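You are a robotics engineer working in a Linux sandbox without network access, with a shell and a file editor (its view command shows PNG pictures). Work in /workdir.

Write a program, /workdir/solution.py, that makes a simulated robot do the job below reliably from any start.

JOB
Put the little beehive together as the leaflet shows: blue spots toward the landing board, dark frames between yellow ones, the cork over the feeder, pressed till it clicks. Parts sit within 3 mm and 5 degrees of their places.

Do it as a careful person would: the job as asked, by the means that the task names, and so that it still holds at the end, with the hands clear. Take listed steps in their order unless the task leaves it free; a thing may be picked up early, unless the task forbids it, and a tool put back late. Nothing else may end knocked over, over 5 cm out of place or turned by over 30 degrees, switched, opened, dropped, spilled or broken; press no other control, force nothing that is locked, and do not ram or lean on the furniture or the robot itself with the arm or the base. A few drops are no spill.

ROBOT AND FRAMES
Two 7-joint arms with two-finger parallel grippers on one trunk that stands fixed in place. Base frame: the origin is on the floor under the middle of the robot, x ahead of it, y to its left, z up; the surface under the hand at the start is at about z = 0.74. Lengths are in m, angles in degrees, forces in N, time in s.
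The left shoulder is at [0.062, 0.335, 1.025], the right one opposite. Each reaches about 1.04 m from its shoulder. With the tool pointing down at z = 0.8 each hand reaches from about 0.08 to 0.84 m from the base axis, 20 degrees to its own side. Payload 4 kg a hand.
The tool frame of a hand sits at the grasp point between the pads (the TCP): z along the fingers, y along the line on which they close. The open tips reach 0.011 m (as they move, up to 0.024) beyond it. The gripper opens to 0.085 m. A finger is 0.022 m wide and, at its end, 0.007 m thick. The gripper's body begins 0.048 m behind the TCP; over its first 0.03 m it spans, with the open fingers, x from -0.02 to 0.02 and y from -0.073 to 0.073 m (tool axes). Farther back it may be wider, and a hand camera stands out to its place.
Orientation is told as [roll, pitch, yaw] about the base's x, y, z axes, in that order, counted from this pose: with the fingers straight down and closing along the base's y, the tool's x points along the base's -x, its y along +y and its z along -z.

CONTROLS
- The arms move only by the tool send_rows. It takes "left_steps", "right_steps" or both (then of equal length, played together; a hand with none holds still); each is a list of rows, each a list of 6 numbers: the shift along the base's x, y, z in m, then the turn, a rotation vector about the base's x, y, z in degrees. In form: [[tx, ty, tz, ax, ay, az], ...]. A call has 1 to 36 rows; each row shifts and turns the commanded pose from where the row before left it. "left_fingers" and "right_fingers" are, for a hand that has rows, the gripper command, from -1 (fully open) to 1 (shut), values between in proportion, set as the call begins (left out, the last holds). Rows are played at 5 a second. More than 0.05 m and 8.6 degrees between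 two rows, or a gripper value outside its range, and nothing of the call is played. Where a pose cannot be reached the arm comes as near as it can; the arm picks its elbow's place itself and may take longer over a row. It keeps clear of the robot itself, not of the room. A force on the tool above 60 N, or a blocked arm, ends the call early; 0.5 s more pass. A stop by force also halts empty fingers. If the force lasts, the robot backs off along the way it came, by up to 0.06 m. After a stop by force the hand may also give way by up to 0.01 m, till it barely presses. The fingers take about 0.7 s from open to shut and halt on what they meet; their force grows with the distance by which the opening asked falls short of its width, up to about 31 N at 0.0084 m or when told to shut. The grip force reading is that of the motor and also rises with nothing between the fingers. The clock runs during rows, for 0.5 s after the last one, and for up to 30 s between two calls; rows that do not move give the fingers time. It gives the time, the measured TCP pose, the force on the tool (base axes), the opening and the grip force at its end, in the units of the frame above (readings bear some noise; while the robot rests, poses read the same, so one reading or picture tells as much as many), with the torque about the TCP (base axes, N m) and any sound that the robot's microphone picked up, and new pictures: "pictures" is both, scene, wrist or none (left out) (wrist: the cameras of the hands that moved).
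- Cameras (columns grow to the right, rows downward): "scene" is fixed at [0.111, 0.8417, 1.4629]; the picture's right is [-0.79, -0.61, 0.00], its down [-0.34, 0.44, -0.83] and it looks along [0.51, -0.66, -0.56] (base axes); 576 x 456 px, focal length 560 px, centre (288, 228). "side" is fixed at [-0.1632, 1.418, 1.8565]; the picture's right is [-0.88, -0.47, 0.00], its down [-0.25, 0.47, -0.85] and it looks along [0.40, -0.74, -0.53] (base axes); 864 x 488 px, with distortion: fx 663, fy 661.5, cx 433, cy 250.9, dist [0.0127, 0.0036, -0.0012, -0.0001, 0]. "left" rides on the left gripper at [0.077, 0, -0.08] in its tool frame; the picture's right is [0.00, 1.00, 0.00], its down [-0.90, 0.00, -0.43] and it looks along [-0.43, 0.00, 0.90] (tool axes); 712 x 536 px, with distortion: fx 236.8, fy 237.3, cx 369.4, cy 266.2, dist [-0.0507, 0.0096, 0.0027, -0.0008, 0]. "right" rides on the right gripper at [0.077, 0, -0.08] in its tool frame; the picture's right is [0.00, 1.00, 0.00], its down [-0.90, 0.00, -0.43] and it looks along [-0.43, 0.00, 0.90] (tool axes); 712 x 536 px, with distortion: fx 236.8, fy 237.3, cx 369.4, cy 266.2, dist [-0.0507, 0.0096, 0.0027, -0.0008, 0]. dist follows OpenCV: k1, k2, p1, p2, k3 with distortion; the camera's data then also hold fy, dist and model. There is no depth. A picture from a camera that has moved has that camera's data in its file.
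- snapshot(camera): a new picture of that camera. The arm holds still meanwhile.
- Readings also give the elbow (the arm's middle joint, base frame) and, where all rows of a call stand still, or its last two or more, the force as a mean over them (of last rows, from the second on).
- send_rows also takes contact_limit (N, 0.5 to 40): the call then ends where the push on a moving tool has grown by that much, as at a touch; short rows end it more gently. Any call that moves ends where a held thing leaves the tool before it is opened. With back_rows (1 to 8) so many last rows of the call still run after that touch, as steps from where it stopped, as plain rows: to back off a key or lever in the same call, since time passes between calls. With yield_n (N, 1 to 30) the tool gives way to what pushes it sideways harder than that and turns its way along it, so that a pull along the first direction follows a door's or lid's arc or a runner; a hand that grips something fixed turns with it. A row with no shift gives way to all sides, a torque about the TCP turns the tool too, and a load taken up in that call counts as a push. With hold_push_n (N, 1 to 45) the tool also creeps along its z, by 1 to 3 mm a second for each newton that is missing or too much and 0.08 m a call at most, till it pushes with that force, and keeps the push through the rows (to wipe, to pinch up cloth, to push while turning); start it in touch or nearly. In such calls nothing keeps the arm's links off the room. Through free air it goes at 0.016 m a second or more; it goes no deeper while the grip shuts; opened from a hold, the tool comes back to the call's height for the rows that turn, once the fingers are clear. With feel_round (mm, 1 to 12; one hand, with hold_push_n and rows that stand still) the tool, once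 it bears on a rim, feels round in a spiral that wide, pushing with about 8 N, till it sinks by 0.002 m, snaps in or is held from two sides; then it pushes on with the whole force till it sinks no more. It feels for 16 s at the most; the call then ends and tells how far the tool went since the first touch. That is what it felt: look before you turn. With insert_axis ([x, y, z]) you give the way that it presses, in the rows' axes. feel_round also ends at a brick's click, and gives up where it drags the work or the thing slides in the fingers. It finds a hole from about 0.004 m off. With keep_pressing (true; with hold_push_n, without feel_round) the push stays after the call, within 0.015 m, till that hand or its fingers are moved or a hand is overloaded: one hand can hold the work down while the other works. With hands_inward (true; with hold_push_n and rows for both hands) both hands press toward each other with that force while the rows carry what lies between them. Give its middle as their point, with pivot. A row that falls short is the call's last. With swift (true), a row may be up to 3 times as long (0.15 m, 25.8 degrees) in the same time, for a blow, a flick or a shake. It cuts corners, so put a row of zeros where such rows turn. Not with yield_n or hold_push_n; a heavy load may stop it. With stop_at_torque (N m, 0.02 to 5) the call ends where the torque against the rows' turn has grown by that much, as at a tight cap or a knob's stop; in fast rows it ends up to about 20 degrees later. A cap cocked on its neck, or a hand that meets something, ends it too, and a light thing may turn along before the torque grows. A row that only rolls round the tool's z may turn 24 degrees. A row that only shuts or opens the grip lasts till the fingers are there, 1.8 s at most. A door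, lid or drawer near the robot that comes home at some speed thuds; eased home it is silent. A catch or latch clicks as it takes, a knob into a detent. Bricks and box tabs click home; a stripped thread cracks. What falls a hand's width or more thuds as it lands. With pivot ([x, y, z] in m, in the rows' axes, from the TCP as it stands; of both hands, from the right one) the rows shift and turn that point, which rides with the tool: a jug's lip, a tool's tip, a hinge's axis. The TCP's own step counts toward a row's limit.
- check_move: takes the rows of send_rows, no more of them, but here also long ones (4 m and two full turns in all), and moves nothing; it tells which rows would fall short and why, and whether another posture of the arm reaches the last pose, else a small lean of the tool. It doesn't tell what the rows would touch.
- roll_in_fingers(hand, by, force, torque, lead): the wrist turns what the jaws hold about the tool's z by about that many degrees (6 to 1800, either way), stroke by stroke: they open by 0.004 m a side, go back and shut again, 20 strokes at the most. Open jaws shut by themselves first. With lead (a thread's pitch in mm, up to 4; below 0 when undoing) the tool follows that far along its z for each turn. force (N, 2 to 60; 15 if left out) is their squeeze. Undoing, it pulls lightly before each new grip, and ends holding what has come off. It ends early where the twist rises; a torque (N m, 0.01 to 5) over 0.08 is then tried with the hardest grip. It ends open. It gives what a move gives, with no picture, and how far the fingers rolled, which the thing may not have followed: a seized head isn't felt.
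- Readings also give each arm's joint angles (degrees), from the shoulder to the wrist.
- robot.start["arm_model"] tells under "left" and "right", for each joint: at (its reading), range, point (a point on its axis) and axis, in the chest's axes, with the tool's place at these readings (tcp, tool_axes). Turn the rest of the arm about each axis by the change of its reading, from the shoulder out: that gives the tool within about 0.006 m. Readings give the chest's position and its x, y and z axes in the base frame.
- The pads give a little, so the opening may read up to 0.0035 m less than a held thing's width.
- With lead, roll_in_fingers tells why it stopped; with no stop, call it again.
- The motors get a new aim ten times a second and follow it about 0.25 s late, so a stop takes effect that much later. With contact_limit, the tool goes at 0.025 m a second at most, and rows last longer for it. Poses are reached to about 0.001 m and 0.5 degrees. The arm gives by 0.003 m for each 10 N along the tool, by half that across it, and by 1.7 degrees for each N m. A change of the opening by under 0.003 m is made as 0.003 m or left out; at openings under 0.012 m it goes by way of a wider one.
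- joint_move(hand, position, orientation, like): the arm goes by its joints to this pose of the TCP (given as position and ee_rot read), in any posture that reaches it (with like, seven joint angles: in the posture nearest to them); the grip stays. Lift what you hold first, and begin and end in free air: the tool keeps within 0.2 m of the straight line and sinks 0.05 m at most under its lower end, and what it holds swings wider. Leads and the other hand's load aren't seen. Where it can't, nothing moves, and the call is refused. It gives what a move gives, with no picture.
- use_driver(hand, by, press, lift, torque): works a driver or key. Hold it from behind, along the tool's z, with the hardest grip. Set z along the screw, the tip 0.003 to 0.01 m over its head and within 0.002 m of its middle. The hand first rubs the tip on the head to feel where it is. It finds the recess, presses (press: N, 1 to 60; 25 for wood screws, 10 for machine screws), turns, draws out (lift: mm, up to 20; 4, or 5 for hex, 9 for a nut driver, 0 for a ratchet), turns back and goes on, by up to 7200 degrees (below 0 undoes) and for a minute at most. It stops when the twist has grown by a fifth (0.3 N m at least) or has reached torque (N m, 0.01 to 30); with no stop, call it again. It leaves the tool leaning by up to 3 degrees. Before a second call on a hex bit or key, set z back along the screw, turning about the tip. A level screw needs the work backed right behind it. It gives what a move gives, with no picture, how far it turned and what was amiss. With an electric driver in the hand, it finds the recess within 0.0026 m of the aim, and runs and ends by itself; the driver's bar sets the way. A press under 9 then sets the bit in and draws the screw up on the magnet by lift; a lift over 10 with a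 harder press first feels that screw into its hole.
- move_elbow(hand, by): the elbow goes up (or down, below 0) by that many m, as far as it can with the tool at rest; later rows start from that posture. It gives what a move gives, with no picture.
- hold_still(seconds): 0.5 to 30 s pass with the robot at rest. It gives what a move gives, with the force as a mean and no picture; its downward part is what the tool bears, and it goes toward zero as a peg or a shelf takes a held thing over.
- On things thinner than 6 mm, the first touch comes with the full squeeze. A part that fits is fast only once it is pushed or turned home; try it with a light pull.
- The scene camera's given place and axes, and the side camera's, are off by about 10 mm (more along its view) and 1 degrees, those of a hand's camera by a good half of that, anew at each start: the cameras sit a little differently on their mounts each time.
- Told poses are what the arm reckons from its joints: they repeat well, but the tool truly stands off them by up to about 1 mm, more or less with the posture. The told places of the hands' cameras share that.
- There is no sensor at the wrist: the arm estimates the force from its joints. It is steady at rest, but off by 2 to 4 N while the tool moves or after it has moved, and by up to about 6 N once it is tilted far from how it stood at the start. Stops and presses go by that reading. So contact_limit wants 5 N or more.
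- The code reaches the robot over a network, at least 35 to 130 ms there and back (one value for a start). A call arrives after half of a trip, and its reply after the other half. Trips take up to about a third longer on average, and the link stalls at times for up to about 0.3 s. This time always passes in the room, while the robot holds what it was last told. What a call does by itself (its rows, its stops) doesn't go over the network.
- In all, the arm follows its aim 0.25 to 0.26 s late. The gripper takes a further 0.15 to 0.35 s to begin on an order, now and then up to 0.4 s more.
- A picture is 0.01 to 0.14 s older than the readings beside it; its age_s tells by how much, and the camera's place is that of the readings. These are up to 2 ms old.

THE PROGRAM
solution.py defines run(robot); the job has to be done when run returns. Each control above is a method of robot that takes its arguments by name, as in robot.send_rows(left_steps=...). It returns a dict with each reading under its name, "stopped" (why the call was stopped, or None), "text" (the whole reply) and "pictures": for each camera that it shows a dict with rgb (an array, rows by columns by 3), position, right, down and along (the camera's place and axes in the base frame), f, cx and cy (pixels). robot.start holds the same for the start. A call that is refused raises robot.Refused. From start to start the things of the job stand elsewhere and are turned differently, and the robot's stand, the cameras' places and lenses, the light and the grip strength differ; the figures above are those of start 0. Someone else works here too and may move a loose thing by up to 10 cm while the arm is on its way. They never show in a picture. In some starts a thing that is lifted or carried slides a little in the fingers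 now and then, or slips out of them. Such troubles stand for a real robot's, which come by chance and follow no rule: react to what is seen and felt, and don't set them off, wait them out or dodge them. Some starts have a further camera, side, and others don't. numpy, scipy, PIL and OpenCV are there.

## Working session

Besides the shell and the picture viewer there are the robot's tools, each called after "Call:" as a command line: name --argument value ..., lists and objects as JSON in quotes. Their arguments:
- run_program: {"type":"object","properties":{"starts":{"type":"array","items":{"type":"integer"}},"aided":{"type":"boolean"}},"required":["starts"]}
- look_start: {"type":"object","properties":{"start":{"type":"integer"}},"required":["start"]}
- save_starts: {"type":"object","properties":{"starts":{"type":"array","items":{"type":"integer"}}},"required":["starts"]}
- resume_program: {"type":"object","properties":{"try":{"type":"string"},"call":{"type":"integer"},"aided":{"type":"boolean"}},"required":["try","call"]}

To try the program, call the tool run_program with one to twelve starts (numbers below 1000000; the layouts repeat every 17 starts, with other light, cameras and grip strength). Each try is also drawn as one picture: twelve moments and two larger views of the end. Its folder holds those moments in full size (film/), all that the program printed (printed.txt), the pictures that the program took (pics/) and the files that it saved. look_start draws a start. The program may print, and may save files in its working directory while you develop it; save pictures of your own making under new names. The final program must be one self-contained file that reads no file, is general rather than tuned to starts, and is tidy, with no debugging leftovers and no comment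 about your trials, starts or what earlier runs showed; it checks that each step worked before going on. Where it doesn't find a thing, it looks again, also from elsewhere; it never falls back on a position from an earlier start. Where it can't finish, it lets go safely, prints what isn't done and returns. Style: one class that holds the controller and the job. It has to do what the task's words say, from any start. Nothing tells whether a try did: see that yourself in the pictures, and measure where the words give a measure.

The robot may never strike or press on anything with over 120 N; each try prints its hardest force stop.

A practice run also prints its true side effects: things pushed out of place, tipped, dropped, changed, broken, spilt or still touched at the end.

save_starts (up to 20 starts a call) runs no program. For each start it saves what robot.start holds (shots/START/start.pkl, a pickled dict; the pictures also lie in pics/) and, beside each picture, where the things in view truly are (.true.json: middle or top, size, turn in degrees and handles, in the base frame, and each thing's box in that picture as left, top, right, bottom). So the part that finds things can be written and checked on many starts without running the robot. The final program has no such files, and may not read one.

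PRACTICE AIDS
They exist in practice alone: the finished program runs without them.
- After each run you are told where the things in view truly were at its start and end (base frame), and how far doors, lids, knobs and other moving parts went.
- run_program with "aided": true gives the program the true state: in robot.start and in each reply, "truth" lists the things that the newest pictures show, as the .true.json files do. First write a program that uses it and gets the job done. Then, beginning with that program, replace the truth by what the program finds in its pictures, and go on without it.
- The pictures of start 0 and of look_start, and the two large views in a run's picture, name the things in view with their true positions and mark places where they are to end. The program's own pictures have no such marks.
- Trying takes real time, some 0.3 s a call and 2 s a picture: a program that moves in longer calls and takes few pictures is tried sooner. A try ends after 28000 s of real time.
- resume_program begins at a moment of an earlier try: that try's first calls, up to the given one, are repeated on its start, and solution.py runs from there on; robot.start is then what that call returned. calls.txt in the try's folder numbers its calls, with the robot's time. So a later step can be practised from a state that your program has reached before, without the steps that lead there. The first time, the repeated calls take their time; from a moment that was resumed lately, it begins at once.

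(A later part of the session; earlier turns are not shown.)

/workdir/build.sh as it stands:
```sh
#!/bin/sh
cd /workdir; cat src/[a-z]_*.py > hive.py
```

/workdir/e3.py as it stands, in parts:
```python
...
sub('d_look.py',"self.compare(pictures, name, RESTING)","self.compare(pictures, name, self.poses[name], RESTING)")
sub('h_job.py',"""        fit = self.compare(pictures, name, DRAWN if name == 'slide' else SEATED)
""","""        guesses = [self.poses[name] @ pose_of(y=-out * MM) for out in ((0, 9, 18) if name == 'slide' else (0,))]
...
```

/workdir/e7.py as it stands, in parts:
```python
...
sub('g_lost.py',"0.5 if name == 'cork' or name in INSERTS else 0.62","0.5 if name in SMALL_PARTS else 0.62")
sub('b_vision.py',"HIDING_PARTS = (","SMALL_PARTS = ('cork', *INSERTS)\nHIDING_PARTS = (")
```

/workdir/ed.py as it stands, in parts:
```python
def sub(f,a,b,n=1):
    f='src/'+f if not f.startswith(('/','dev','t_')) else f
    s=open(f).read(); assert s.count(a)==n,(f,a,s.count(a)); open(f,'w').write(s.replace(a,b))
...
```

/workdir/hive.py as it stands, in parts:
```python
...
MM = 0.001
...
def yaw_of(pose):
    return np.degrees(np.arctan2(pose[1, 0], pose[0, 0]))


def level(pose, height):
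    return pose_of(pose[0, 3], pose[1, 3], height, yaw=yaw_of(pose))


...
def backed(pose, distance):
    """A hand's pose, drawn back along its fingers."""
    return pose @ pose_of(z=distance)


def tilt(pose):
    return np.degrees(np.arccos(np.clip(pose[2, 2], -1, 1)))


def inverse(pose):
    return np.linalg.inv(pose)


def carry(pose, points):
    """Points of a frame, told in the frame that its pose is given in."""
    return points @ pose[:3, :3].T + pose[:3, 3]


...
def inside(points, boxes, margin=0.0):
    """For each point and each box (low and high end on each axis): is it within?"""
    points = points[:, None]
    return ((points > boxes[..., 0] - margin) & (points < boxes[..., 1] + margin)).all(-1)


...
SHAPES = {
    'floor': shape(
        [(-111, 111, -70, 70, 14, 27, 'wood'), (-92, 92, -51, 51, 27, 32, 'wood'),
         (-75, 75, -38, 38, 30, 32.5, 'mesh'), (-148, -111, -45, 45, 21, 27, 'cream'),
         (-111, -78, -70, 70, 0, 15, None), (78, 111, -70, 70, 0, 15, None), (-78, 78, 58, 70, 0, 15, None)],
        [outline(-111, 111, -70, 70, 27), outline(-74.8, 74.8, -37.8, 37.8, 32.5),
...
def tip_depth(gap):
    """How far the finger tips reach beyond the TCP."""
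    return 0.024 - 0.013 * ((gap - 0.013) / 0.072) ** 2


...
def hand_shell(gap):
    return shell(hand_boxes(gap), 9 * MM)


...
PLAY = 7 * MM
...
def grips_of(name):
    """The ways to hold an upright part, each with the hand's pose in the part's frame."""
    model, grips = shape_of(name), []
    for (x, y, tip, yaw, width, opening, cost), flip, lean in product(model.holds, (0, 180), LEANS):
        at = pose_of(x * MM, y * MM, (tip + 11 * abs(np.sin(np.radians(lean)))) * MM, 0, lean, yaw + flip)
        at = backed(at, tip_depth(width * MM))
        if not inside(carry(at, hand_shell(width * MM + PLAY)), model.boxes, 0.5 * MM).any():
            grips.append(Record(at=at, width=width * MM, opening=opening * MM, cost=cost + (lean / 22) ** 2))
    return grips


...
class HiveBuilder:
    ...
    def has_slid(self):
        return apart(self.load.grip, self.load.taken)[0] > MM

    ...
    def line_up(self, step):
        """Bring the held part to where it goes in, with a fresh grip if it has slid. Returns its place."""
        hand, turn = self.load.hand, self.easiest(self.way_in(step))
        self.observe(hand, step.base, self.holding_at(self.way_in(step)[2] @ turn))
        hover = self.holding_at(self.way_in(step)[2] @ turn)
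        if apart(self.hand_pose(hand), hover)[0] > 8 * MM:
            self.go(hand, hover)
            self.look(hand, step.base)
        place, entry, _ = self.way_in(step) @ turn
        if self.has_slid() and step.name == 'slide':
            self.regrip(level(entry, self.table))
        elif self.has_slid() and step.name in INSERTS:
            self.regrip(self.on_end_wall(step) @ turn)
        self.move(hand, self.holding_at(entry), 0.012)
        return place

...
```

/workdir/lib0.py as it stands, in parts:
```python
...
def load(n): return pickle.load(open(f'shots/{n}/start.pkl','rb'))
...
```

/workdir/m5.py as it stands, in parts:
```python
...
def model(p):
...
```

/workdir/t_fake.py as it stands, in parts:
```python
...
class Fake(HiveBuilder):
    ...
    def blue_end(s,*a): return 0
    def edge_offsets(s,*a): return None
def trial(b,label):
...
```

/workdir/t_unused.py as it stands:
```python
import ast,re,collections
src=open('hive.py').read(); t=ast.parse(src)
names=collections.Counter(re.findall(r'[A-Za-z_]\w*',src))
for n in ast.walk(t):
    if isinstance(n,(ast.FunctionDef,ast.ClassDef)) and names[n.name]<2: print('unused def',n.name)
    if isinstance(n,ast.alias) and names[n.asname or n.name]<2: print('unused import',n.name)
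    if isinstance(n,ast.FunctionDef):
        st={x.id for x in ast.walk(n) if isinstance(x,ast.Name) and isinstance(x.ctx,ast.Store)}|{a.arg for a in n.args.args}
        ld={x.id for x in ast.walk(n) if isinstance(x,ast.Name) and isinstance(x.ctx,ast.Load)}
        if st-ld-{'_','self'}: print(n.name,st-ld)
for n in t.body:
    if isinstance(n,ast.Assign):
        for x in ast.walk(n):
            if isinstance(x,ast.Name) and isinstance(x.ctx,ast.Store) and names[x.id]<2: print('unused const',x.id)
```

```bash
cd /workdir; cat ed.py; python - <<'EOF'
from ed import *
sub('b_vision.py','''    """The ways to hold an upright part, each with the hand's pose in the part's frame."""
''','''    """The ways to hold an upright part, each with the hand's pose in the part's frame.

    A grip costs more if the hand leans, or if it hides the part from its own camera.
    """
''',1)
sub('b_vision.py','''        at = backed(at, tip_depth(width * MM))
        if not inside(carry(at, hand_shell(width * MM + PLAY)), model.boxes, 0.5 * MM).any():
            grips.append(Record(at=at, width=width * MM, opening=opening * MM, cost=cost + (lean / 22) ** 2))
''','''        hides = carry(inverse(level(at, 0)), model.middle)[0] > 0.04
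        at = backed(at, tip_depth(width * MM))
        if not inside(carry(at, hand_shell(width * MM + PLAY)), model.boxes, 0.5 * MM).any():
            grips.append(Record(at=at, width=width * MM, opening=opening * MM,
                                cost=cost + (lean / 22) ** 2 + 3 * hides))
''',1)
sub('h_job.py','''        """Bring the held part to where it goes in, with a fresh grip if it has slid. Returns its place."""
''','''        """Bring the held part to where it goes in, with a fresh grip if it may hang askew. Returns its place."""
''',1)
sub('h_job.py','''        if self.has_slid() and step.name == 'slide':
''','''        barely_seen = np.isfinite(self.load.offsets).mean() < 0.3
        if (self.has_slid() or barely_seen) and step.name == 'slide':
''',1)
EOF
./build.sh; awk 'length>120' src/*.py; python t_unused.py; python - <<'EOF'
from hive import *
for n in SHAPES:
    print(n,[(int(round(yaw_of(g.at))),int(round(tilt(g.at))),round(g.cost,1)) for g in grips_of(n)][:14])
EOF
```

```text
def sub(f,a,b,n=1):
    f='src/'+f if not f.startswith(('/','dev','t_')) else f
    s=open(f).read(); assert s.count(a)==n,(f,a,s.count(a)); open(f,'w').write(s.replace(a,b))
def block(f,start,end,new):
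    f='src/'+f; s=open(f).read(); a=s.index(start); b=s.index(end,a+1) if end else len(s); open(f,'w').write(s[:a]+new+s[b:])
unused def run
colour_guesses {'score'}
floor [(0, 0, np.float64(0.0)), (0, 14, np.float64(0.4)), (0, 14, np.float64(0.4)), (0, 27, np.float64(1.5)), (0, 27, np.float64(1.5)), (0, 40, np.float64(3.3)), (0, 40, np.float64(3.3)), (180, 0, np.float64(0.0)), (180, 14, np.float64(0.4)), (180, 14, np.float64(0.4)), (180, 27, np.float64(1.5)), (180, 27, np.float64(1.5)), (180, 40, np.float64(3.3)), (180, 40, np.float64(3.3))]
slide [(90, 0, np.float64(3.0)), (90, 14, np.float64(3.4)), (90, 27, np.float64(4.5)), (90, 40, np.float64(6.3)), (-90, 0, np.float64(0.0)), (-90, 14, np.float64(0.4)), (-90, 27, np.float64(1.5)), (-90, 40, np.float64(3.3))]
body [(0, 0, np.float64(0.0)), (0, 14, np.float64(0.4)), (0, 14, np.float64(0.4)), (0, 27, np.float64(1.5)), (0, 27, np.float64(1.5)), (0, 40, np.float64(3.3)), (0, 40, np.float64(3.3)), (180, 0, np.float64(0.0)), (180, 14, np.float64(0.4)), (180, 14, np.float64(0.4)), (180, 27, np.float64(1.5)), (180, 27, np.float64(1.5)), (180, 40, np.float64(3.3)), (180, 40, np.float64(3.3))]
rack []
feeder [(90, 0, np.float64(0.0)), (90, 14, np.float64(0.4)), (90, 14, np.float64(0.4)), (90, 27, np.float64(1.5)), (90, 27, np.float64(1.5)), (90, 40, np.float64(3.3)), (90, 40, np.float64(3.3)), (-90, 0, np.float64(0.0)), (-90, 14, np.float64(0.4)), (-90, 14, np.float64(0.4)), (-90, 27, np.float64(1.5)), (-90, 27, np.float64(1.5)), (-90, 40, np.float64(3.3)), (-90, 40, np.float64(3.3))]
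excluder [(90, 0, np.float64(0.0)), (90, 14, np.float64(0.4)), (90, 14, np.float64(0.4)), (90, 27, np.float64(1.5)), (90, 27, np.float64(1.5)), (90, 40, np.float64(3.3)), (90, 40, np.float64(3.3)), (-90, 0, np.float64(0.0)), (-90, 14, np.float64(0.4)), (-90, 14, np.float64(0.4)), (-90, 27, np.float64(1.5)), (-90, 27, np.float64(1.5)), (-90, 40, np.float64(3.3)), (-90, 40, np.float64(3.3))]
honey frame [(90, 0, np.float64(0.0)), (90, 14, np.float64(0.4)), (90, 14, np.float64(0.4)), (90, 27, np.float64(1.5)), (90, 27, np.float64(1.5)), (90, 40, np.float64(3.3)), (90, 40, np.float64(3.3)), (-90, 0, np.float64(0.0)), (-90, 14, np.float64(0.4)), (-90, 14, np.float64(0.4)), (-90, 27, np.float64(1.5)), (-90, 27, np.float64(1.5)), (-90, 40, np.float64(3.3)), (-90, 40, np.float64(3.3))]
brood frame [(90, 0, np.float64(0.0)), (90, 14, np.float64(0.4)), (90, 14, np.float64(0.4)), (90, 27, np.float64(1.5)), (90, 27, np.float64(1.5)), (90, 40, np.float64(3.3)), (90, 40, np.float64(3.3)), (-90, 0, np.float64(0.0)), (-90, 14, np.float64(0.4)), (-90, 14, np.float64(0.4)), (-90, 27, np.float64(1.5)), (-90, 27, np.float64(1.5)), (-90, 40, np.float64(3.3)), (-90, 40, np.float64(3.3))]
cover [(0, 0, np.float64(0.0)), (0, 14, np.float64(0.4)), (0, 14, np.float64(0.4)), (0, 27, np.float64(1.5)), (0, 27, np.float64(1.5)), (0, 40, np.float64(3.3)), (0, 40, np.float64(3.3)), (180, 0, np.float64(0.0)), (180, 14, np.float64(0.4)), (180, 14, np.float64(0.4)), (180, 27, np.float64(1.5)), (180, 27, np.float64(1.5)), (180, 40, np.float64(3.3)), (180, 40, np.float64(3.3))]
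cork [(0, 0, np.float64(0.0)), (0, 14, np.float64(0.4)), (0, 14, np.float64(0.4)), (0, 27, np.float64(1.5)), (0, 27, np.float64(1.5)), (0, 40, np.float64(3.3)), (0, 40, np.float64(3.3)), (180, 0, np.float64(0.0)), (180, 14, np.float64(0.4)), (180, 14, np.float64(0.4)), (180, 27, np.float64(1.5)), (180, 27, np.float64(1.5)), (180, 40, np.float64(3.3)), (180, 40, np.float64(3.3))]
roof [(0, 0, np.float64(0.0)), (0, 14, np.float64(0.4)), (0, 14, np.float64(0.4)), (0, 27, np.float64(1.5)), (0, 27, np.float64(1.5)), (0, 40, np.float64(3.3)), (0, 40, np.float64(3.3)), (180, 0, np.float64(0.0)), (180, 14, np.float64(0.4)), (180, 14, np.float64(0.4)), (180, 27, np.float64(1.5)), (180, 27, np.float64(1.5)), (180, 40, np.float64(3.3)), (180, 40, np.float64(3.3))]
```

```bash
cd /workdir; cat src/g_lost.py
```

```text
    # Finding a part that fell

    def edge_cloud(self, pictures, spot):
        """Points in space, around a spot, on the edges that a ring of pictures from one height agree on."""
        focus, slopes = 237, np.arange(-170, 171) / 237
        way = spot - np.mean([picture.eye[:3, 3] for picture in pictures], axis=0)
        rays, size = grid(slopes, slopes, [0]) - way / way[2], (len(slopes), len(slopes))
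        views = []
        for picture in pictures:
            points = picture.eye[:3, 3] + rays
            flat = np.log(sample(picture.image, project(picture, points)[0].reshape(*size, 2)) + 25)
            flat = cv2.transform(flat, np.array([(0.3, 0.4, 0.3), (2, -2, 0), (0.6, 0.6, -1.2)]))
            slants = [cv2.Sobel(flat, cv2.CV_32F, *order) / 8 for order in ((1, 0), (0, 1))]
            edges = cv2.Canny(*(np.int16(1000 * slant) for slant in slants), 25, 42, L2gradient=True) > 0
            edges &= self.in_view(picture, points, {}).reshape(size)
            views.append(Record(eye=picture.eye[:3, 3], layers=[0.4 * flat, *slants], edges=np.nonzero(edges)))
        clouds = []
        for view in views:
            nearness = np.arange(1 / (view.eye[2] - self.table + 0.012), 1 / 0.11, 0.03, dtype=np.float32)
            own = [layer[view.edges][:, None] for layer in view.layers]
            pixels = np.float32(view.edges[::-1]).T[:, None]
            costs = 0
            for other in views:
                seen_at = pixels + np.outer(nearness, np.float32(view.eye - other.eye)[1::-1] * focus)
                off = sum(cv2.absdiff(sample(layer, seen_at), np.repeat(value, len(nearness), 1))
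                          for layer, value in zip(other.layers, own)) @ np.ones(3, np.float32)
                costs += np.minimum(off / (abs(own[1]) + abs(own[2])).sum(2), 1) / (len(views) - 1)
            best = costs.argmin(1)
            rival = np.where(abs(np.arange(len(nearness)) - best[:, None]) > 5, costs, 1).min(1)
            sure = (costs.min(1) < np.minimum(0.75, rival - 0.07)) & (best > 0)
            clouds.append((view.eye + rays.reshape(*size, 3)[view.edges] / nearness[best, None])[sure])
        points = np.concatenate(clouds)
        witnesses = sum(KDTree(cloud).query(points, distance_upper_bound=2 * MM)[0] < 1 for cloud in clouds)
        return points[witnesses >= 3]

    def within_parts(self, points, margin, without=()):
        """Which points are in the table or in one of the known parts?"""
        within = points[:, 2] < self.table + margin
        for name, pose in self.poses.items():
            near = (np.linalg.norm(points - pose[:3, 3], axis=1) < 0.2) & (name not in without)
            within[near] |= inside(carry(inverse(pose), points[near]), shape_of(name).boxes, margin).any(1)
        return within

    def random_turns(self, count):
        """Turns of any kind, but most of them with one face about level."""
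        spins = Rotation.from_rotvec(np.outer(self.random.uniform(0, 2 * np.pi, count), [0, 0, 1]))
        wobbles = self.random.normal(size=(count, 3)) * self.random.choice((0.03, 0.25, 1), (count, 1))
        return spins * Rotation.from_rotvec(wobbles) * Rotation.create_group('O')[self.random.integers(24, size=count)]

    def cloud_guesses(self, name, trace, cloud):
        """Poses that lay much of a part's trace on a cloud and little into other things, or that cover much of it."""
        random, cell, middle = self.random, 2.5 * MM, shape_of(name).middle
        edges = np.float32(random.permutation(trace) - middle)
        corner = cloud.min(0) - 0.04
        size = ((cloud.max(0) + 0.04 - corner) / cell).astype(int)
        empty = np.ones(size, bool)
        empty[tuple(np.round((cloud - corner) / cell).astype(int).T)] = False
        distances = distance_transform_edt(empty, cell).ravel()
        taken = np.concatenate([self.within_parts(corner + cell * grid([k], *map(np.arange, size[1:])), -2.5 * MM)
                                for k in range(size[0])])

        def scores(turns, places, points, field):
            origins = np.float32((places - corner) / cell + 0.5)
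            placed = np.float32(turns.as_matrix() / cell) @ points.T + origins[..., None]
            return field[np.ravel_multi_index(placed.astype(int).transpose(1, 0, 2), size, 'clip')].mean(1)

        found = []
        field = np.exp(-(distances / (7 * MM)) ** 2) - taken
        for _ in range(40):
            turns = self.random_turns(20000)
            places = random.choice(cloud, len(turns)) - turns.apply(random.choice(edges, len(turns)))
            best = np.argsort(-scores(turns, places, edges[:70], field))[:40]
            found.append((turns[best], places[best]))
        turns, places = Rotation.concatenate([turn for turn, _ in found]), np.concatenate([place for _, place in found])
        for stride in np.geomspace(7 * MM, 0.8 * MM, 12):
            field = np.exp(-(distances / (stride + 1.5 * MM)) ** 2) - taken
            score = scores(turns, places, edges[:250], field)
            for _ in range(14):
                steps = random.normal(size=(len(turns), 6)) * (random.random((len(turns), 6)) < 0.4) * stride
                new_turns = turns * Rotation.from_rotvec(steps[:, 3:] / edges.std() / 2)
                new_places = places + turns.apply(steps[:, :3])
                new_score = scores(new_turns, new_places, edges[:250], field)
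                better = new_score > score
                if better.any():
                    turns[better], places[better] = new_turns[better], new_places[better]
                    score[better] = new_score[better]
        poses = [nudge(step) @ pose_of(*-middle) for step in np.c_[places, turns.as_rotvec()]]
        covered = [inside(carry(inverse(pose), cloud[::5]), shape_of(name).boxes, cell).any(1).sum() for pose in poses]
        guesses = []
        for worth, count in ((score, 40), (covered, 48)):
            for k in np.argsort(worth)[::-1]:
                offs = (apart(other, nearest_turn(name, poses[k], other)) for other in guesses)
                if len(guesses) < count and all(distance > 5 * MM or angle > 16 for distance, angle in offs):
                    guesses.append(poses[k])
        return guesses

    def fallen_fits(self, pictures, name, guesses):
        """Fits of a part that may lie any way up, the most convincing first."""
        middle = pose_of(*shape_of(name).middle)
        fits = [self.refine(pictures, name, guess, guess @ middle, FALLEN) for guess in guesses]
        for fit in fits:
            borne = self.within_parts(carry(fit.pose, shape_of(name).shell), 8 * MM).any()
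            fit.met *= borne
        return sorted(fits, key=lambda fit: (0.45 - fit.met) * fit.seen)

    def ring(self, spot, lowest, radius, count):
        """Pictures of a spot from a level circle above it."""
        ground, bulk = self.ground(margin=BERTH) + BERTH, hand_shell(FULL_OPENING)
        around = spot + np.concatenate([grid(*[np.linspace(-half, half, 5)] * 2, [0]) for half in (0.04, 0.12)])
        offsets = circle(0, radius, 0, count)[1:]
        options = []
        for hand, yaw, lean, inward, rise in product(HANDS, range(0, 360, 20), (0, 20, 40), (0, 0.05, 0.1, 0.15),
                                                     (0, 0.035, 0.07)):
            way, turn = SHOULDERS[hand][:2] - spot[:2], pose_of(pitch=lean, yaw=yaw)
            eye = np.r_[spot[:2] + inward * way / np.linalg.norm(way), lowest + rise]
            at = shifted(turn, eye - (turn @ self.mounts[hand])[:3, 3])
            poses = [shifted(at, offset) for offset in offsets]
            cost = strain(hand, poses).max() / 2 + (inward + rise) / 0.03 + lean / 60
            cost += apart(self.hand_pose(hand), at)[0]
            if np.isfinite(cost) and self.clear(poses, bulk, ground):
                options.append((cost - 10 * self.would_see(hand, at, FULL_OPENING, around).mean(), hand, poses))
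        _, hand, poses = min(options, key=lambda option: option[0], default=(0, None, []))
        pictures = []
        for at in poses:
            self.go(hand, at, FULL_OPENING)
            pictures.append(self.photograph(hand))
        return pictures

    def comb(self, name, pictures, spot, last):
        """Seek a part in a ring of pictures, and look closely at what may be it. Returns its pose, if it is there."""
        for picture in pictures[::3]:
            self.keep_track(picture)
        self.measure_base(pictures[::2], self.anchor())
        cloud = self.edge_cloud(pictures, spot)
        cloud = cloud[~self.within_parts(cloud, 4.5 * MM) & self.bare_table[cells(cloud)]]
        upright = [fit.pose for picture in pictures[::3] if name in LOOSE_PARTS
                   for fit in self.search(picture, name, np.r_[spot[:2], self.table], (0.15, 0.15), SOUGHT)]
        enough = 0.5 if name in SMALL_PARTS else 0.62
        for _ in range(3):
            traces = shape_of(name).traces if len(cloud) > 30 else []
            guesses = [guess for trace in traces for guess in self.cloud_guesses(name, trace, cloud)]
            fits = self.fallen_fits(pictures[::3], name, guesses + upright + [last])
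            if fits[0].met > 0.5 and fits[0].seen > 0.15:
                top = carry(fits[0].pose, shape_of(name).shell)[:, 2].max()
                close = self.ring(carry(fits[0].pose, shape_of(name).middle), top + 0.15, 0.06, 4) + pictures[::4]
                for _ in range(2):
                    steps = self.random.normal(size=(8, 6)) * spread(3, 3, 3, 4, 4, 4)
                    shaken = [fits[0].pose @ nudge(step) for step in steps]
                    fits = self.fallen_fits(close, name, [fit.pose for fit in fits[:6]] + shaken)
                if fits[0].met > enough:
                    return self.facing(name, fits[0].pose, last)
            if not guesses:
                return None
            cloud = cloud[~inside(carry(inverse(guesses[0]), cloud), shape_of(name).boxes, 0.012).any(1)]
        return None

    @staticmethod
    def facing(name, pose, last):
        """A pose that edges alone gave, turned as it should be about the part's own axis."""
        if name == 'cork' and tilt(pose) > 4:
            return pose @ pose_of(yaw=np.degrees(np.arctan2(pose[2, 1], pose[2, 0])))
        return nearest_turn(name, pose, last)

    def suspicion(self, pictures, places):
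        """How much some pictures speak for an unknown thing at each place on the table: 1 where they show nothing."""
        seen = bare = np.zeros(places.shape[:2])
        for picture in pictures:
            points = places.reshape(-1, 3)
            shows = self.in_view(picture, points, self.poses).reshape(seen.shape)
            alike = sample(self.likeness(picture, 'table'), project(picture, points)[0].reshape(*seen.shape, 2))
            seen, bare = seen + shows, bare + shows * (alike > 0.15)
        strange = cv2.erode(np.uint8((seen >= 3) & (bare < 0.25 * seen)), np.ones((2, 2), np.uint8))
        return np.where(strange, 100, np.where(seen < 3, 1, 0.01))

    def clearance(self, name):
        """How far a part is above the table."""
        return carry(self.poses[name], shape_of(name).shell)[:, 2].min() - self.table

    def locate(self, name):
        """Find a part, however it lies: where it was last, then where the table is not bare or has not been seen."""
        last = self.poses[name]
        left_on_its_side = tilt(last) > 80 and self.clearance(name) < 5 * MM
        if not left_on_its_side:
            del self.poses[name]
        spot, places = carry(last, shape_of(name).middle), map_points(self.table).reshape(*MAP_SIZE, 3)[::4, ::4]
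        odds = self.bare_table[::4, ::4] * np.exp(-np.linalg.norm(places[..., :2] - spot[:2], axis=2) / 0.15)
        heights, gallery = self.part_heights(self.poses)[::4, ::4], []
        try:
            for _ in range(MOST_LOOKS):
                distances = np.linalg.norm(places[..., :2] - spot[:2], axis=2)
                spot = np.r_[spot[:2], self.table + heights[distances < 0.15].max(initial=0)]
                pictures = self.ring(spot, max(spot[2] + 0.225, self.table + 0.28), 0.055, 8)
                self.poses.pop(name, None)
                pose = self.comb(name, pictures, spot, last) if pictures else None
                if pose is not None:
                    last = pose
                    return
                gallery += pictures[::2]
                odds[distances < 0.09] *= 0.03
                chances = cv2.GaussianBlur(odds * self.suspicion(gallery, places), (0, 0), 5)
                spot = places.reshape(-1, 3)[chances.argmax()]
        finally:
            self.poses[name] = last
        raise Impasse(f'the {name} is nowhere to be seen')

    # Setting a part upright again

    def free_spots(self, name):
        """Poses on the table with room around them, rather near where a part is."""
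        margins = (0.06, 0.04, 0.02) if name in SMALL_PARTS else (0.025, 0.015, 0.008)
        spots = next(filter(None, (self.free_places(name, margin) for margin in margins)), [])
        return sorted(spots, key=lambda spot: apart(spot, self.poses[name])[0] + 0.5 * self.random.random())[:70]

    def laid(self, name, spots, turn):
        """The poses of a part that is turned and laid on each of some spots."""
        model, places = shape_of(name), []
        for spot in spots:
            place = spot @ pose_of(yaw=self.random.choice(model.turns)) @ turn
            place = shifted(place, spot[:3, 3] - carry(place, model.middle))
            places.append(raised(place, self.table - carry(place, model.shell)[:, 2].min()))
        return places

    def upright_places(self, name):
        """Where a part may be left upright. The rack takes a fresh grip, and is the place for the thin excluder."""
        places = self.laid(name, self.free_spots(name), np.eye(4))
        if name not in INSERTS or self.load:
            return places
        slots = [slot @ pose_of(yaw=turn) for slot in self.rack_vacancies(name) for turn in (0, 180)]
        return slots if name == 'excluder' else slots + places

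    def goes_by_its_side(self, name):
        """Whether a part is laid on its side on its way to the upright. If not, it is left at a slant, and settles."""
        return name in SMALL_PARTS or name in ('body', 'roof') and tilt(self.poses[name]) > 120

    def halfway_places(self, name):
        """Where a part may be left on its way to the upright, and what the rest of that way will cost."""
        on_side, spots, places, costs = self.goes_by_its_side(name), self.free_spots(name)[:40], [], []
        ends = [self.passage(name, place) for place in self.upright_places(name)[:16]]
        for axis, sign in product(('roll', 'pitch') if spots and ends else (), (-1, 1)):
            laid = self.laid(name, spots, pose_of(**{axis: sign * (90 if on_side else 45)}))
            grips = sorted(spare_grips(name, laid[0], self.table), key=lambda grip: -grip.cost) if on_side else []
            grips = list({tuple(grip.at[:3, :3].round(1).flat): grip for grip in grips if tilt(grip.at) < 62}.values())
            onward = np.min([self.leaning_costs(name, grips, end, False) for end in ends], axis=0)
            for place in laid:
                total = onward + self.leaning_costs(name, grips, self.passage(name, place), True)
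                places.append(place)
                costs.append(total.min(initial=30))
        return places, np.array(costs)

    def leaning_costs(self, name, grips, passage, taking):
        """Costs for each hand and grip that count the hand's lean and, in taking, the grip's own cost."""
        extra = [lean_cost(passage[0] @ grip.at) + taking * grip.cost for grip in grips]
        return self.costs(name, grips, passage, taking) + extra if grips else np.zeros((2, 0))

    def cheapest_rest(self, name, grips, costs, places, place_costs):
        """The best hand, grip and place for leaving a part, if any, given the cost of each hand and grip so far."""
        if not places or not grips:
            return None
        place_costs = place_costs + np.array([apart(place, self.poses[name])[0] / 0.2 for place in places])
        passages = np.array([[place, raised(place, 0.08)] for place in places])
        costs = costs + place_costs[:, None, None] + self.strains(grips, passages)
        for k, grip in enumerate(grips):
            corners = np.concatenate([carry(grip.at, grid(*box)) for box in hand_boxes(grip.width + PLAY)])
            costs[:, :, k] += [[lean_cost(place @ grip.at)] for place in places]
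            costs[(passages[:, 0, 2, :3] @ corners.T).min(1) + passages[:, 0, 2, 3] < self.table + MM, :, k] = np.inf
        for _ in range(150):
            place, hand, grip = np.unravel_index(costs.argmin(), costs.shape)
            if np.isinf(costs[place, hand, grip]):
                break
            if np.isfinite(self.costs(name, [grips[grip]], self.passage(name, places[place]), False)[hand, 0]):
                return Record(hand=HANDS[hand], grip=grips[grip], place=places[place])
            costs[place, :, grip] = np.inf
            costs[place] += 0.3
        return None

    def best_rest(self, name, grips, costs):
        """How to leave a part upright if a grip allows it, and else halfway to that."""
        fit_grips = np.where([tilt(grip.at) < 62 for grip in grips], costs, np.inf)
        return (self.cheapest_rest(name, grips, fit_grips, self.upright_places(name), 0)
                or self.cheapest_rest(name, grips, costs, *self.halfway_places(name)))

    def put_back(self):
        """Leave the held part wherever that can be done."""
        name = self.load.name
        costs = np.array([[0 if hand == self.load.hand else np.inf] for hand in HANDS])
        rest = self.best_rest(name, [self.held_grip()], costs)
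        if not rest:
            raise Trouble(f'there is no way to put the {name} down')
        self.leave(name, rest.place)

    def leave(self, name, place):
        self.put_down(place)
        self.strays = [other for other in self.strays if other != name]
        if tilt(place) > 1:
            self.strays.append(name)

    def pressings(self, name, ground):
        """Hands and poses for pressing on a part with shut fingers, at several spots and slants, with their costs."""
        heights, found = self.part_heights([name]), []
        middle, tip = carry(self.poses[name], shape_of(name).middle), np.array(circle(0, 6 * MM, 0, 8))
        slants = [*product((0,), range(0, 180, 30)), *product((20, 40), range(0, 360, 45))]
        for offset, (lean, yaw) in product(grid(*[np.linspace(-0.036, 0.036, 7)] * 2, [0]), slants):
            under = heights[cells(middle + offset + tip)]
            if under.min() > 0:
                height = self.table + under.max() + (3 + 11 * np.sin(np.radians(lean))) * MM
                at = backed(pose_of(*(middle + offset)[:2], height, 0, lean, yaw), tip_depth(0))
                cost = np.linalg.norm(offset) / 0.04 + lean / 15
                options = [Record(cost=cost + strain(hand, pose)[0] / 3, hand=hand, at=pose)
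                           for pose in (at, at @ pose_of(yaw=180)) if self.clear([pose], hand_shell(0), ground)
                           for hand in HANDS]
                found += sorted(options, key=lambda option: option.cost)[:1]
        return [option for option in found if np.isfinite(option.cost)]

    def way_to_room(self, name):
        """A map of how far it is, round what stands on the table, to an open place well within reach."""
        points = map_points(self.table + 0.025)
        reach = np.min([np.hypot(*(points - SHOULDERS[hand])[:, :2].T) for hand in HANDS], axis=0).reshape(MAP_SIZE)
        room = self.room_for(name) * (abs(reach - 0.47) < 0.15)
        tolls = np.where(self.within_parts(points, 0.02, [name]).reshape(MAP_SIZE) | ~self.bare_table, 4, 1) * MAP_CELL
        to_go = np.where(room > min(0.09, 0.9 * room.max()), 0.0, 2.0)
        for _ in range(300):
            to_go = np.minimum(to_go, cv2.erode(to_go, cv2.getStructuringElement(cv2.MORPH_CROSS, (3, 3))) + tolls)
        return to_go

    def drag_costs(self, name, ways):
        """The cost of each way over the table: what the part hits or shoves on it, and what is left to go."""
        points, hits = carry(self.poses[name], shape_of(name).shell[::2]), 0
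        loose = {name, *LOOSE_PARTS} - set(self.hive)
        for share in np.linspace(0.125, 1, 8):
            moved = (points + share * ways[:, None]).reshape(-1, 3)
            blocked = self.within_parts(moved, -MM, loose) | ~self.bare_table[cells(moved)]
            hits += (blocked + 0.03 * self.within_parts(moved, -MM, [name])).reshape(len(ways), -1).mean(1)
        ends = carry(self.poses[name], shape_of(name).middle) + ways
        return self.way_to_room(name)[cells(ends)] / 0.01 + hits / 0.0018 + np.linalg.norm(ways, axis=1) / 0.06

    def draw_out(self, name):
        """Press on a part that lies on the table, and draw it toward more room. Tells whether that could be done."""
        ground, bulk = self.ground([name], 3 * MM), hand_shell(0)
        if self.clearance(name) > 0.02:
            return False
        ways = grid(*[np.linspace(-0.15, 0.15, 21)] * 2, [0])
        ways, pressings = ways[np.linalg.norm(ways, axis=1) > 0.01], self.pressings(name, ground)
        way_costs = self.drag_costs(name, ways) + self.random.random(len(ways))
        costs = np.add.outer(way_costs, [pressing.cost for pressing in pressings])
        for k in np.argsort(costs, axis=None):
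            way, pressing = ways[k // len(pressings)], pressings[k % len(pressings)]
            hand, shares = pressing.hand, np.linspace(1, 0, 12)
            if (self.clear((shifted(pressing.at, share * way) for share in shares), bulk, ground)
                    and np.isfinite(strain(hand, shifted(pressing.at, way))[0])):
                self.go(hand, raised(pressing.at, HOVER), 0)
                self.feel(hand, raised(pressing.at, -12 * MM))
                self.strays = [other for other in self.strays if other != name] + [name]
                self.poses[name] = shifted(self.poses[name], way)
                rows = [STILL] * 3 + [[*map(float, way / 32), 0, 0, 0]] * 32
                self.send(hand, rows, hold_push_n=10, insert_axis=[0, 0, -1])
                self.move(hand, raised(self.hand_pose(hand), HOVER), 0.012)
                return True
        return False

    def set_upright(self, name):
        """Take a part that lies askew, and leave it upright or at least nearer to that."""
        pose = self.poses[name]
        if name in SMALL_PARTS and self.escape(name) is None and self.draw_out(name):
            return
        grips = [grip for grip in grips_of(name) if tilt(pose @ grip.at) < 62] + spare_grips(name, pose, self.table)
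        costs = self.leaning_costs(name, grips, self.way_out(name), True) + self.random.random(len(grips))
        leans = np.array([lean_cost(grip.at) for grip in grips])
        ranks = costs.min(0) + (leans.clip(0, 7) if self.goes_by_its_side(name) else leans)
        kept = [k for k in np.argsort(ranks)[:150] if np.isfinite(ranks[k])]
        rest = kept and self.best_rest(name, [grips[k] for k in kept], costs[:, kept])
        if rest:
            self.go(rest.hand, backed(pose @ rest.grip.at, HOVER), rest.grip.opening)
            self.lift(name, rest.hand, rest.grip)
            self.leave(name, rest.place)
        elif not self.draw_out(name):
            raise Trouble(f'there is no getting at the {name}', name)
```

```bash
cd /workdir; cp -r src src_bak8; cp hive.py solution.py; timeout 500 python t_fake.py 4 16
```

```text
4 FAIL ufunc 'isfinite' not supported for the input types, and the inputs could not be safely coerced to any supported types according to the casting rule ''safe'' at slide ['line_up'] t29 cpu1 worst4.7 sl:r0
16 FAIL ufunc 'isfinite' not supported for the input types, and the inputs could not be safely coerced to any supported types according to the casting rule ''safe'' at slide ['line_up'] t73 cpu4 worst3.1 co:r14 fl:l0 sl:l0
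```

Call:
run_program --starts '[89,84,74,75,76,77]'

```text
start 89: the program ran to its end; ended at 657 s after 266 calls; force stops 0; side effects: none; picture: runs/049_start89/film.png
truly, at the start (base frame, m): hive floor middle [0.587, 0.219, 0.756], turned -89.0 degrees; floor slide middle [0.34, 0.211, 0.752], turned 118.0 degrees; hive body middle [0.381, 0.459, 0.791], turned -95.0 degrees; honey frame middle [0.37, 0.033, 0.793], turned -90.0 degrees; brood frame middle [0.37, -0.052, 0.793], turned -90.0 degrees; brood frame middle [0.37, -0.177, 0.793], turned -90.0 degrees; honey frame middle [0.37, -0.135, 0.793], turned -90.0 degrees; queen excluder middle [0.37, -0.093, 0.794], turned -90.0 degrees; hive feeder middle [0.37, -0.009, 0.794], turned -90.0 degrees; inner cover middle [0.528, -0.069, 0.755], turned 90.0 degrees; hive roof middle [0.592, 0.525, 0.778], turned -64.0 degrees; feed cork middle [0.465, -0.221, 0.752], turned -97.0 degrees
truly, at the end (base frame, m): hive floor middle [0.589, 0.22, 0.756], turned -89.0 degrees; floor slide middle [0.565, 0.201, 0.757], turned -89.0 degrees; hive body middle [0.589, 0.201, 0.818], turned -89.0 degrees; honey frame middle [0.589, 0.179, 0.818], turned -89.0 degrees; brood frame middle [0.589, 0.211, 0.818], turned -89.0 degrees; brood frame middle [0.588, 0.244, 0.818], turned -89.0 degrees; honey frame middle [0.589, 0.275, 0.818], turned -89.0 degrees; queen excluder middle [0.59, 0.155, 0.819], turned -89.0 degrees; hive feeder middle [0.59, 0.129, 0.819], turned -89.0 degrees; inner cover middle [0.59, 0.202, 0.879], turned -89.0 degrees; hive roof middle [0.59, 0.201, 0.9], turned -90.0 degrees; feed cork middle [0.59, 0.13, 0.882], turned -103.0 degrees; copper boiler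 middle [0.41, -0.84, 0.775], turned -90.0 degrees; copper column middle [0.55, -0.785, 0.765], turned -90.0 degrees

start 84: the program ran to its end; ended at 824 s after 354 calls; force stops 0; side effects: none; picture: runs/049_start84/film.png
truly, at the start (base frame, m): hive floor middle [0.672, 0.175, 0.756], turned 2.0 degrees; floor slide middle [0.368, 0.184, 0.752], turned 141.0 degrees; hive body middle [0.348, 0.462, 0.791], turned 91.0 degrees; honey frame middle [0.37, 0.033, 0.793], turned -90.0 degrees; brood frame middle [0.37, -0.052, 0.793], turned -90.0 degrees; brood frame middle [0.37, -0.177, 0.793], turned -90.0 degrees; honey frame middle [0.37, -0.135, 0.793], turned -90.0 degrees; queen excluder middle [0.37, -0.093, 0.794], turned -90.0 degrees; hive feeder middle [0.37, -0.009, 0.794], turned -90.0 degrees; inner cover middle [0.696, -0.045, 0.755], turned 57.0 degrees; hive roof middle [0.55, 0.452, 0.778], turned 110.0 degrees; feed cork middle [0.524, -0.106, 0.752], turned -108.0 degrees
truly, at the end (base frame, m): hive floor middle [0.606, 0.198, 0.756], turned -17.0 degrees; floor slide middle [0.617, 0.169, 0.757], turned -17.0 degrees; hive body middle [0.623, 0.192, 0.818], turned -17.0 degrees; honey frame middle [0.644, 0.185, 0.818], turned -17.0 degrees; brood frame middle [0.614, 0.194, 0.818], turned -17.0 degrees; brood frame middle [0.583, 0.204, 0.818], turned -16.0 degrees; honey frame middle [0.553, 0.213, 0.818], turned -17.0 degrees; queen excluder middle [0.668, 0.178, 0.819], turned -17.0 degrees; hive feeder middle [0.692, 0.171, 0.819], turned -17.0 degrees; inner cover middle [0.623, 0.192, 0.879], turned -17.0 degrees; hive roof middle [0.624, 0.191, 0.9], turned 163.0 degrees; feed cork middle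 [0.692, 0.171, 0.882], turned -119.0 degrees; copper boiler middle [0.41, -0.84, 0.775], turned -90.0 degrees; copper column middle [0.55, -0.785, 0.765], turned -90.0 degrees
the cover left the fingers
the cork left the fingers

start 74: the program ran to its end; ended at 797 s after 365 calls; force stops 0; side effects: none; picture: runs/049_start74/film.png
truly, at the start (base frame, m): hive floor middle [0.711, 0.154, 0.756], turned -68.0 degrees; floor slide middle [0.486, 0.142, 0.752], turned -101.0 degrees; hive body middle [0.474, 0.391, 0.791], turned -79.0 degrees; honey frame middle [0.47, -0.017, 0.793], turned -90.0 degrees; brood frame middle [0.47, -0.102, 0.793], turned -90.0 degrees; brood frame middle [0.47, -0.227, 0.793], turned -90.0 degrees; honey frame middle [0.47, -0.185, 0.793], turned -90.0 degrees; queen excluder middle [0.47, -0.143, 0.794], turned -90.0 degrees; hive feeder middle [0.47, -0.059, 0.794], turned -90.0 degrees; inner cover middle [0.773, -0.125, 0.755], turned -142.0 degrees; hive roof middle [0.717, 0.453, 0.778], turned -74.0 degrees; feed cork middle [0.705, -0.29, 0.752], turned -78.0 degrees
truly, at the end (base frame, m): hive floor middle [0.681, 0.13, 0.756], turned -99.0 degrees; floor slide middle [0.654, 0.114, 0.757], turned -99.0 degrees; hive body middle [0.678, 0.111, 0.818], turned -99.0 degrees; honey frame middle [0.69, 0.184, 0.818], turned -99.0 degrees; brood frame middle [0.685, 0.153, 0.818], turned -99.0 degrees; brood frame middle [0.68, 0.12, 0.818], turned -99.0 degrees; honey frame middle [0.674, 0.089, 0.818], turned -99.0 degrees; queen excluder middle [0.67, 0.066, 0.819], turned -99.0 degrees; hive feeder middle [0.666, 0.041, 0.819], turned -99.0 degrees; inner cover middle [0.679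, 0.111, 0.879], turned -99.0 degrees; hive roof middle [0.678, 0.11, 0.9], turned -99.0 degrees; feed cork middle [0.667, 0.039, 0.882], turned -67.0 degrees
the slide does not go in
the slide does not go in

start 75: the program ran to its end; ended at 608 s after 250 calls; force stops 0; side effects: none; picture: runs/049_start75/film.png
truly, at the start (base frame, m): hive floor middle [0.6, 0.217, 0.756], turned -90.0 degrees; floor slide middle [0.372, 0.208, 0.752], turned -90.0 degrees; hive body middle [0.381, 0.438, 0.791], turned -77.0 degrees; honey frame middle [0.37, 0.033, 0.793], turned -90.0 degrees; brood frame middle [0.37, -0.052, 0.793], turned -90.0 degrees; brood frame middle [0.37, -0.177, 0.793], turned -90.0 degrees; honey frame middle [0.37, -0.135, 0.793], turned -90.0 degrees; queen excluder middle [0.37, -0.093, 0.794], turned -90.0 degrees; hive feeder middle [0.37, -0.009, 0.794], turned -90.0 degrees; inner cover middle [0.538, -0.044, 0.755], turned -92.0 degrees; hive roof middle [0.581, 0.542, 0.778], turned -99.0 degrees; feed cork middle [0.477, -0.22, 0.752], turned -100.0 degrees; leaflet middle [0.809, 0.461, 0.873], turned -93.0 degrees
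truly, at the end (base frame, m): hive floor middle [0.603, 0.218, 0.756], turned -91.0 degrees; floor slide middle [0.579, 0.199, 0.757], turned -90.0 degrees; hive body middle [0.603, 0.2, 0.818], turned -91.0 degrees; honey frame middle [0.602, 0.178, 0.818], turned -91.0 degrees; brood frame middle [0.604, 0.243, 0.818], turned -91.0 degrees; brood frame middle [0.603, 0.21, 0.818], turned -91.0 degrees; honey frame middle [0.603, 0.274, 0.818], turned -91.0 degrees; queen excluder middle [0.603, 0.154, 0.819], turned -91.0 degrees; hive feeder middle [0.601, 0.129, 0.819], turned -91.0 degrees; inner cover middle [0.602, 0.201, 0.879], turned -91.0 degrees; hive roof middle [0.603, 0.199, 0.9], turned -91.0 degrees; feed cork middle [0.602, 0.129, 0.882], turned -101.0 degrees; copper boiler middle [0.41, -0.84, 0.775], turned -90.0 degrees; copper column middle [0.55, -0.785, 0.765], turned -90.0 degrees

start 76: the program ran to its end; ended at 655 s after 271 calls; force stops 0; side effects: none; picture: runs/049_start76/film.png
truly, at the start (base frame, m): hive floor middle [0.716, 0.178, 0.756], turned -88.0 degrees; floor slide middle [0.513, 0.236, 0.752], turned -165.0 degrees; hive body middle [0.495, 0.498, 0.791], turned 17.0 degrees; honey frame middle [0.47, 0.033, 0.793], turned -90.0 degrees; brood frame middle [0.47, -0.052, 0.793], turned -90.0 degrees; brood frame middle [0.47, -0.177, 0.793], turned -90.0 degrees; honey frame middle [0.47, -0.135, 0.793], turned -90.0 degrees; queen excluder middle [0.47, -0.093, 0.794], turned -90.0 degrees; hive feeder middle [0.47, -0.009, 0.794], turned -90.0 degrees; inner cover middle [0.807, -0.109, 0.755], turned 100.0 degrees; hive roof middle [0.717, 0.498, 0.778], turned 94.0 degrees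; feed cork middle [0.607, -0.078, 0.752], turned -58.0 degrees
truly, at the end (base frame, m): hive floor middle [0.715, 0.216, 0.756], turned -96.0 degrees; floor slide middle [0.689, 0.201, 0.757], turned -96.0 degrees; hive body middle [0.713, 0.198, 0.818], turned -96.0 degrees; honey frame middle [0.71, 0.176, 0.818], turned -96.0 degrees; brood frame middle [0.717, 0.24, 0.818], turned -96.0 degrees; brood frame middle [0.713, 0.208, 0.818], turned -96.0 degrees; honey frame middle [0.72, 0.272, 0.818], turned -96.0 degrees; queen excluder middle [0.707, 0.152, 0.819], turned -96.0 degrees; hive feeder middle [0.704, 0.127, 0.819], turned -96.0 degrees; inner cover middle [0.713, 0.199, 0.879], turned -96.0 degrees; hive roof middle [0.712, 0.199, 0.9], turned -96.0 degrees; feed cork middle [0.705, 0.127, 0.882], turned -53.0 degrees

start 77: the program ran to its end; ended at 685 s after 290 calls; force stops 0; side effects: none; picture: runs/049_start77/film.png
truly, at the start (base frame, m): hive floor middle [0.62, 0.201, 0.756], turned -83.0 degrees; floor slide middle [0.395, 0.185, 0.752], turned -3.0 degrees; hive body middle [0.362, 0.449, 0.791], turned -88.0 degrees; honey frame middle [0.37, 0.033, 0.793], turned -90.0 degrees; brood frame middle [0.37, -0.052, 0.793], turned -90.0 degrees; brood frame middle [0.37, -0.177, 0.793], turned -90.0 degrees; honey frame middle [0.37, -0.135, 0.793], turned -90.0 degrees; queen excluder middle [0.37, -0.093, 0.794], turned -90.0 degrees; hive feeder middle [0.37, -0.009, 0.794], turned -90.0 degrees; inner cover middle [0.562, -0.08, 0.755], turned -94.0 degrees; hive roof middle [0.558, 0.591, 0.778], turned -96.0 degrees; feed cork middle [0.504, -0.262, 0.752], turned 15.0 degrees; leaflet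 middle [0.829, 0.448, 0.873], turned -92.0 degrees
truly, at the end (base frame, m): hive floor middle [0.624, 0.231, 0.756], turned -82.0 degrees; floor slide middle [0.603, 0.209, 0.757], turned -82.0 degrees; hive body middle [0.627, 0.213, 0.818], turned -82.0 degrees; honey frame middle [0.631, 0.191, 0.818], turned -82.0 degrees; brood frame middle [0.626, 0.223, 0.818], turned -82.0 degrees; brood frame middle [0.622, 0.255, 0.818], turned -82.0 degrees; honey frame middle [0.617, 0.287, 0.818], turned -82.0 degrees; queen excluder middle [0.634, 0.167, 0.819], turned -82.0 degrees; hive feeder middle [0.636, 0.141, 0.819], turned -82.0 degrees; inner cover middle [0.627, 0.212, 0.879], turned -82.0 degrees; hive roof middle [0.626, 0.213, 0.9], turned -82.0 degrees; feed cork middle [0.637, 0.141, 0.882], turned 2.0 degrees; copper boiler middle [0.41, -0.84, 0.775], turned -90.0 degrees; copper column middle [0.55, -0.785, 0.765], turned -90.0 degrees
```

```bash
cd /workdir; sed -i 's/def edge_offsets(s,\*a): return None/def edge_offsets(s,*a): return np.zeros(3)/' t_fake.py; ls runs/049_start74; cat t_final.py | head -40; sed -n 24,110p runs/049_start74/calls.txt | tr '\n' ';'; ls runs/049_start74/pics | grep png | sed -n 12,50p | tr '\n' ' '
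```

```text
calls.txt
film
film.png
pics
printed.txt
solution.py
from dev import *
import collections
res=collections.defaultdict(list)
for d in sorted(glob.glob('runs/02[2-9]_*')+glob.glob('runs/03*')+glob.glob('runs/04*')):
    best={}
    for f in sorted(glob.glob(d+'/p*.pkl')):
        p=pickle.load(open(f,'rb'))
        if not p.get('truth') or 'state' not in p: continue
        T=tposes(p['truth']); hive_=p['state']['hive']
        for st in STEPS:
            if st.name in hive_ or (st.name=='roof' and f==sorted(glob.glob(d+'/p*.pkl'))[-1] and 'cork' in hive_):
                base=st.base if st.name!='roof' else 'body'
                if base not in T: continue
                place=T[base]@(st.place if st.name!='roof' else pose_of(z=.095))
                c=[t for k,t in T.items() if k.rstrip(' 12')==st.name.rstrip(' 12')]
                if not c: continue
                t=nearest_turn(st.name,min(c,key=lambda t:apart(t,place)[0]),place)
                n=numbers_of(inverse(place)@t)
                if np.linalg.norm(n[:3])<.012: best[st.name]=np.r_[n[:3]*1e3,n[5]]
    for k,v in best.items(): res[k].append(v)
for st in STEPS:
    v=np.array(res[st.name]); print('%-14s n %2d mean %s sd %s max dist %.1f'%(st.name,len(v),v.mean(0).round(1),v.std(0).round(1),np.linalg.norm(v[:,:3],axis=1).max()))
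for k in ('excluder','honey frame 2','slide'): print(k,np.sort(np.array(res[k])[:,1 if k=='slide' else 0]).round(1))
24 87.8 s send_rows;25 87.8 s snapshot;26 89.0 s send_rows;27 92.5 s send_rows;28 93.8 s send_rows;29 101.9 s send_rows;30 103.5 s send_rows;31 104.8 s send_rows;32 104.8 s snapshot;33 107.3 s send_rows;34 107.3 s snapshot;35 108.4 s send_rows;36 111.8 s send_rows;37 113.1 s send_rows;38 121.2 s send_rows;39 122.8 s send_rows;40 124.1 s send_rows;41 124.2 s snapshot;42 129.9 s send_rows;43 134.8 s send_rows;44 134.9 s snapshot;45 135.9 s send_rows;46 139.3 s send_rows;47 141.0 s send_rows;48 141.1 s snapshot;49 142.5 s send_rows;50 147.9 s send_rows;51 148.0 s snapshot;52 152.8 s send_rows;53 152.8 s snapshot;54 154.6 s send_rows;55 157.1 s send_rows;56 158.4 s send_rows;57 160.0 s send_rows;58 160.9 s send_rows;59 162.4 s send_rows;60 162.5 s snapshot;61 163.5 s send_rows;62 164.4 s send_rows;63 168.2 s send_rows;64 168.2 s snapshot;65 176.2 s send_rows;66 177.2 s send_rows;67 178.3 s send_rows;68 182.8 s send_rows;69 184.8 s send_rows;70 189.6 s send_rows;71 189.6 s snapshot;72 194.7 s send_rows;73 194.8 s snapshot;74 196.6 s send_rows;75 198.2 s send_rows;76 199.5 s send_rows;77 201.0 s send_rows;78 201.9 s send_rows;79 203.5 s send_rows;80 203.5 s snapshot;81 204.5 s send_rows;82 205.5 s send_rows;83 209.2 s send_rows;84 209.2 s snapshot;85 211.2 s send_rows;86 213.2 s send_rows;87 218.5 s send_rows;88 218.5 s snapshot;89 223.2 s send_rows;90 223.2 s snapshot;91 225.0 s send_rows;92 227.6 s send_rows;93 228.9 s send_rows;94 230.4 s send_rows;95 231.4 s send_rows;96 233.1 s send_rows;97 233.1 s snapshot;98 234.2 s send_rows;99 235.1 s send_rows;100 238.8 s send_rows;101 238.9 s snapshot;102 246.8 s send_rows;103 247.7 s send_rows;104 249.2 s send_rows;105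 250.8 s send_rows;106 253.8 s send_rows;107 253.9 s snapshot;108 255.7 s send_rows;109 255.7 s snapshot;110 261.5 s send_rows;025_left.png 027_left.png 030_left.png 033_left.png 042_left.png 044_left.png 054_left.png 058_right.png 063_right.png 067_right.png 069_right.png 077_right.png 082_right.png 091_right.png 093_right.png 101_right.png 105_right.png 110_right.png 112_right.png 120_right.png 125_right.png 132_right.png 134_right.png 137_left.png 142_left.png 145_left.png 147_left.png 154_left.png 156_left.png 158_left.png 163_left.png 166_left.png 176_left.png 178_left.png 180_left.png 184_left.png 188_left.png 199_left.png 201_left.png 
```

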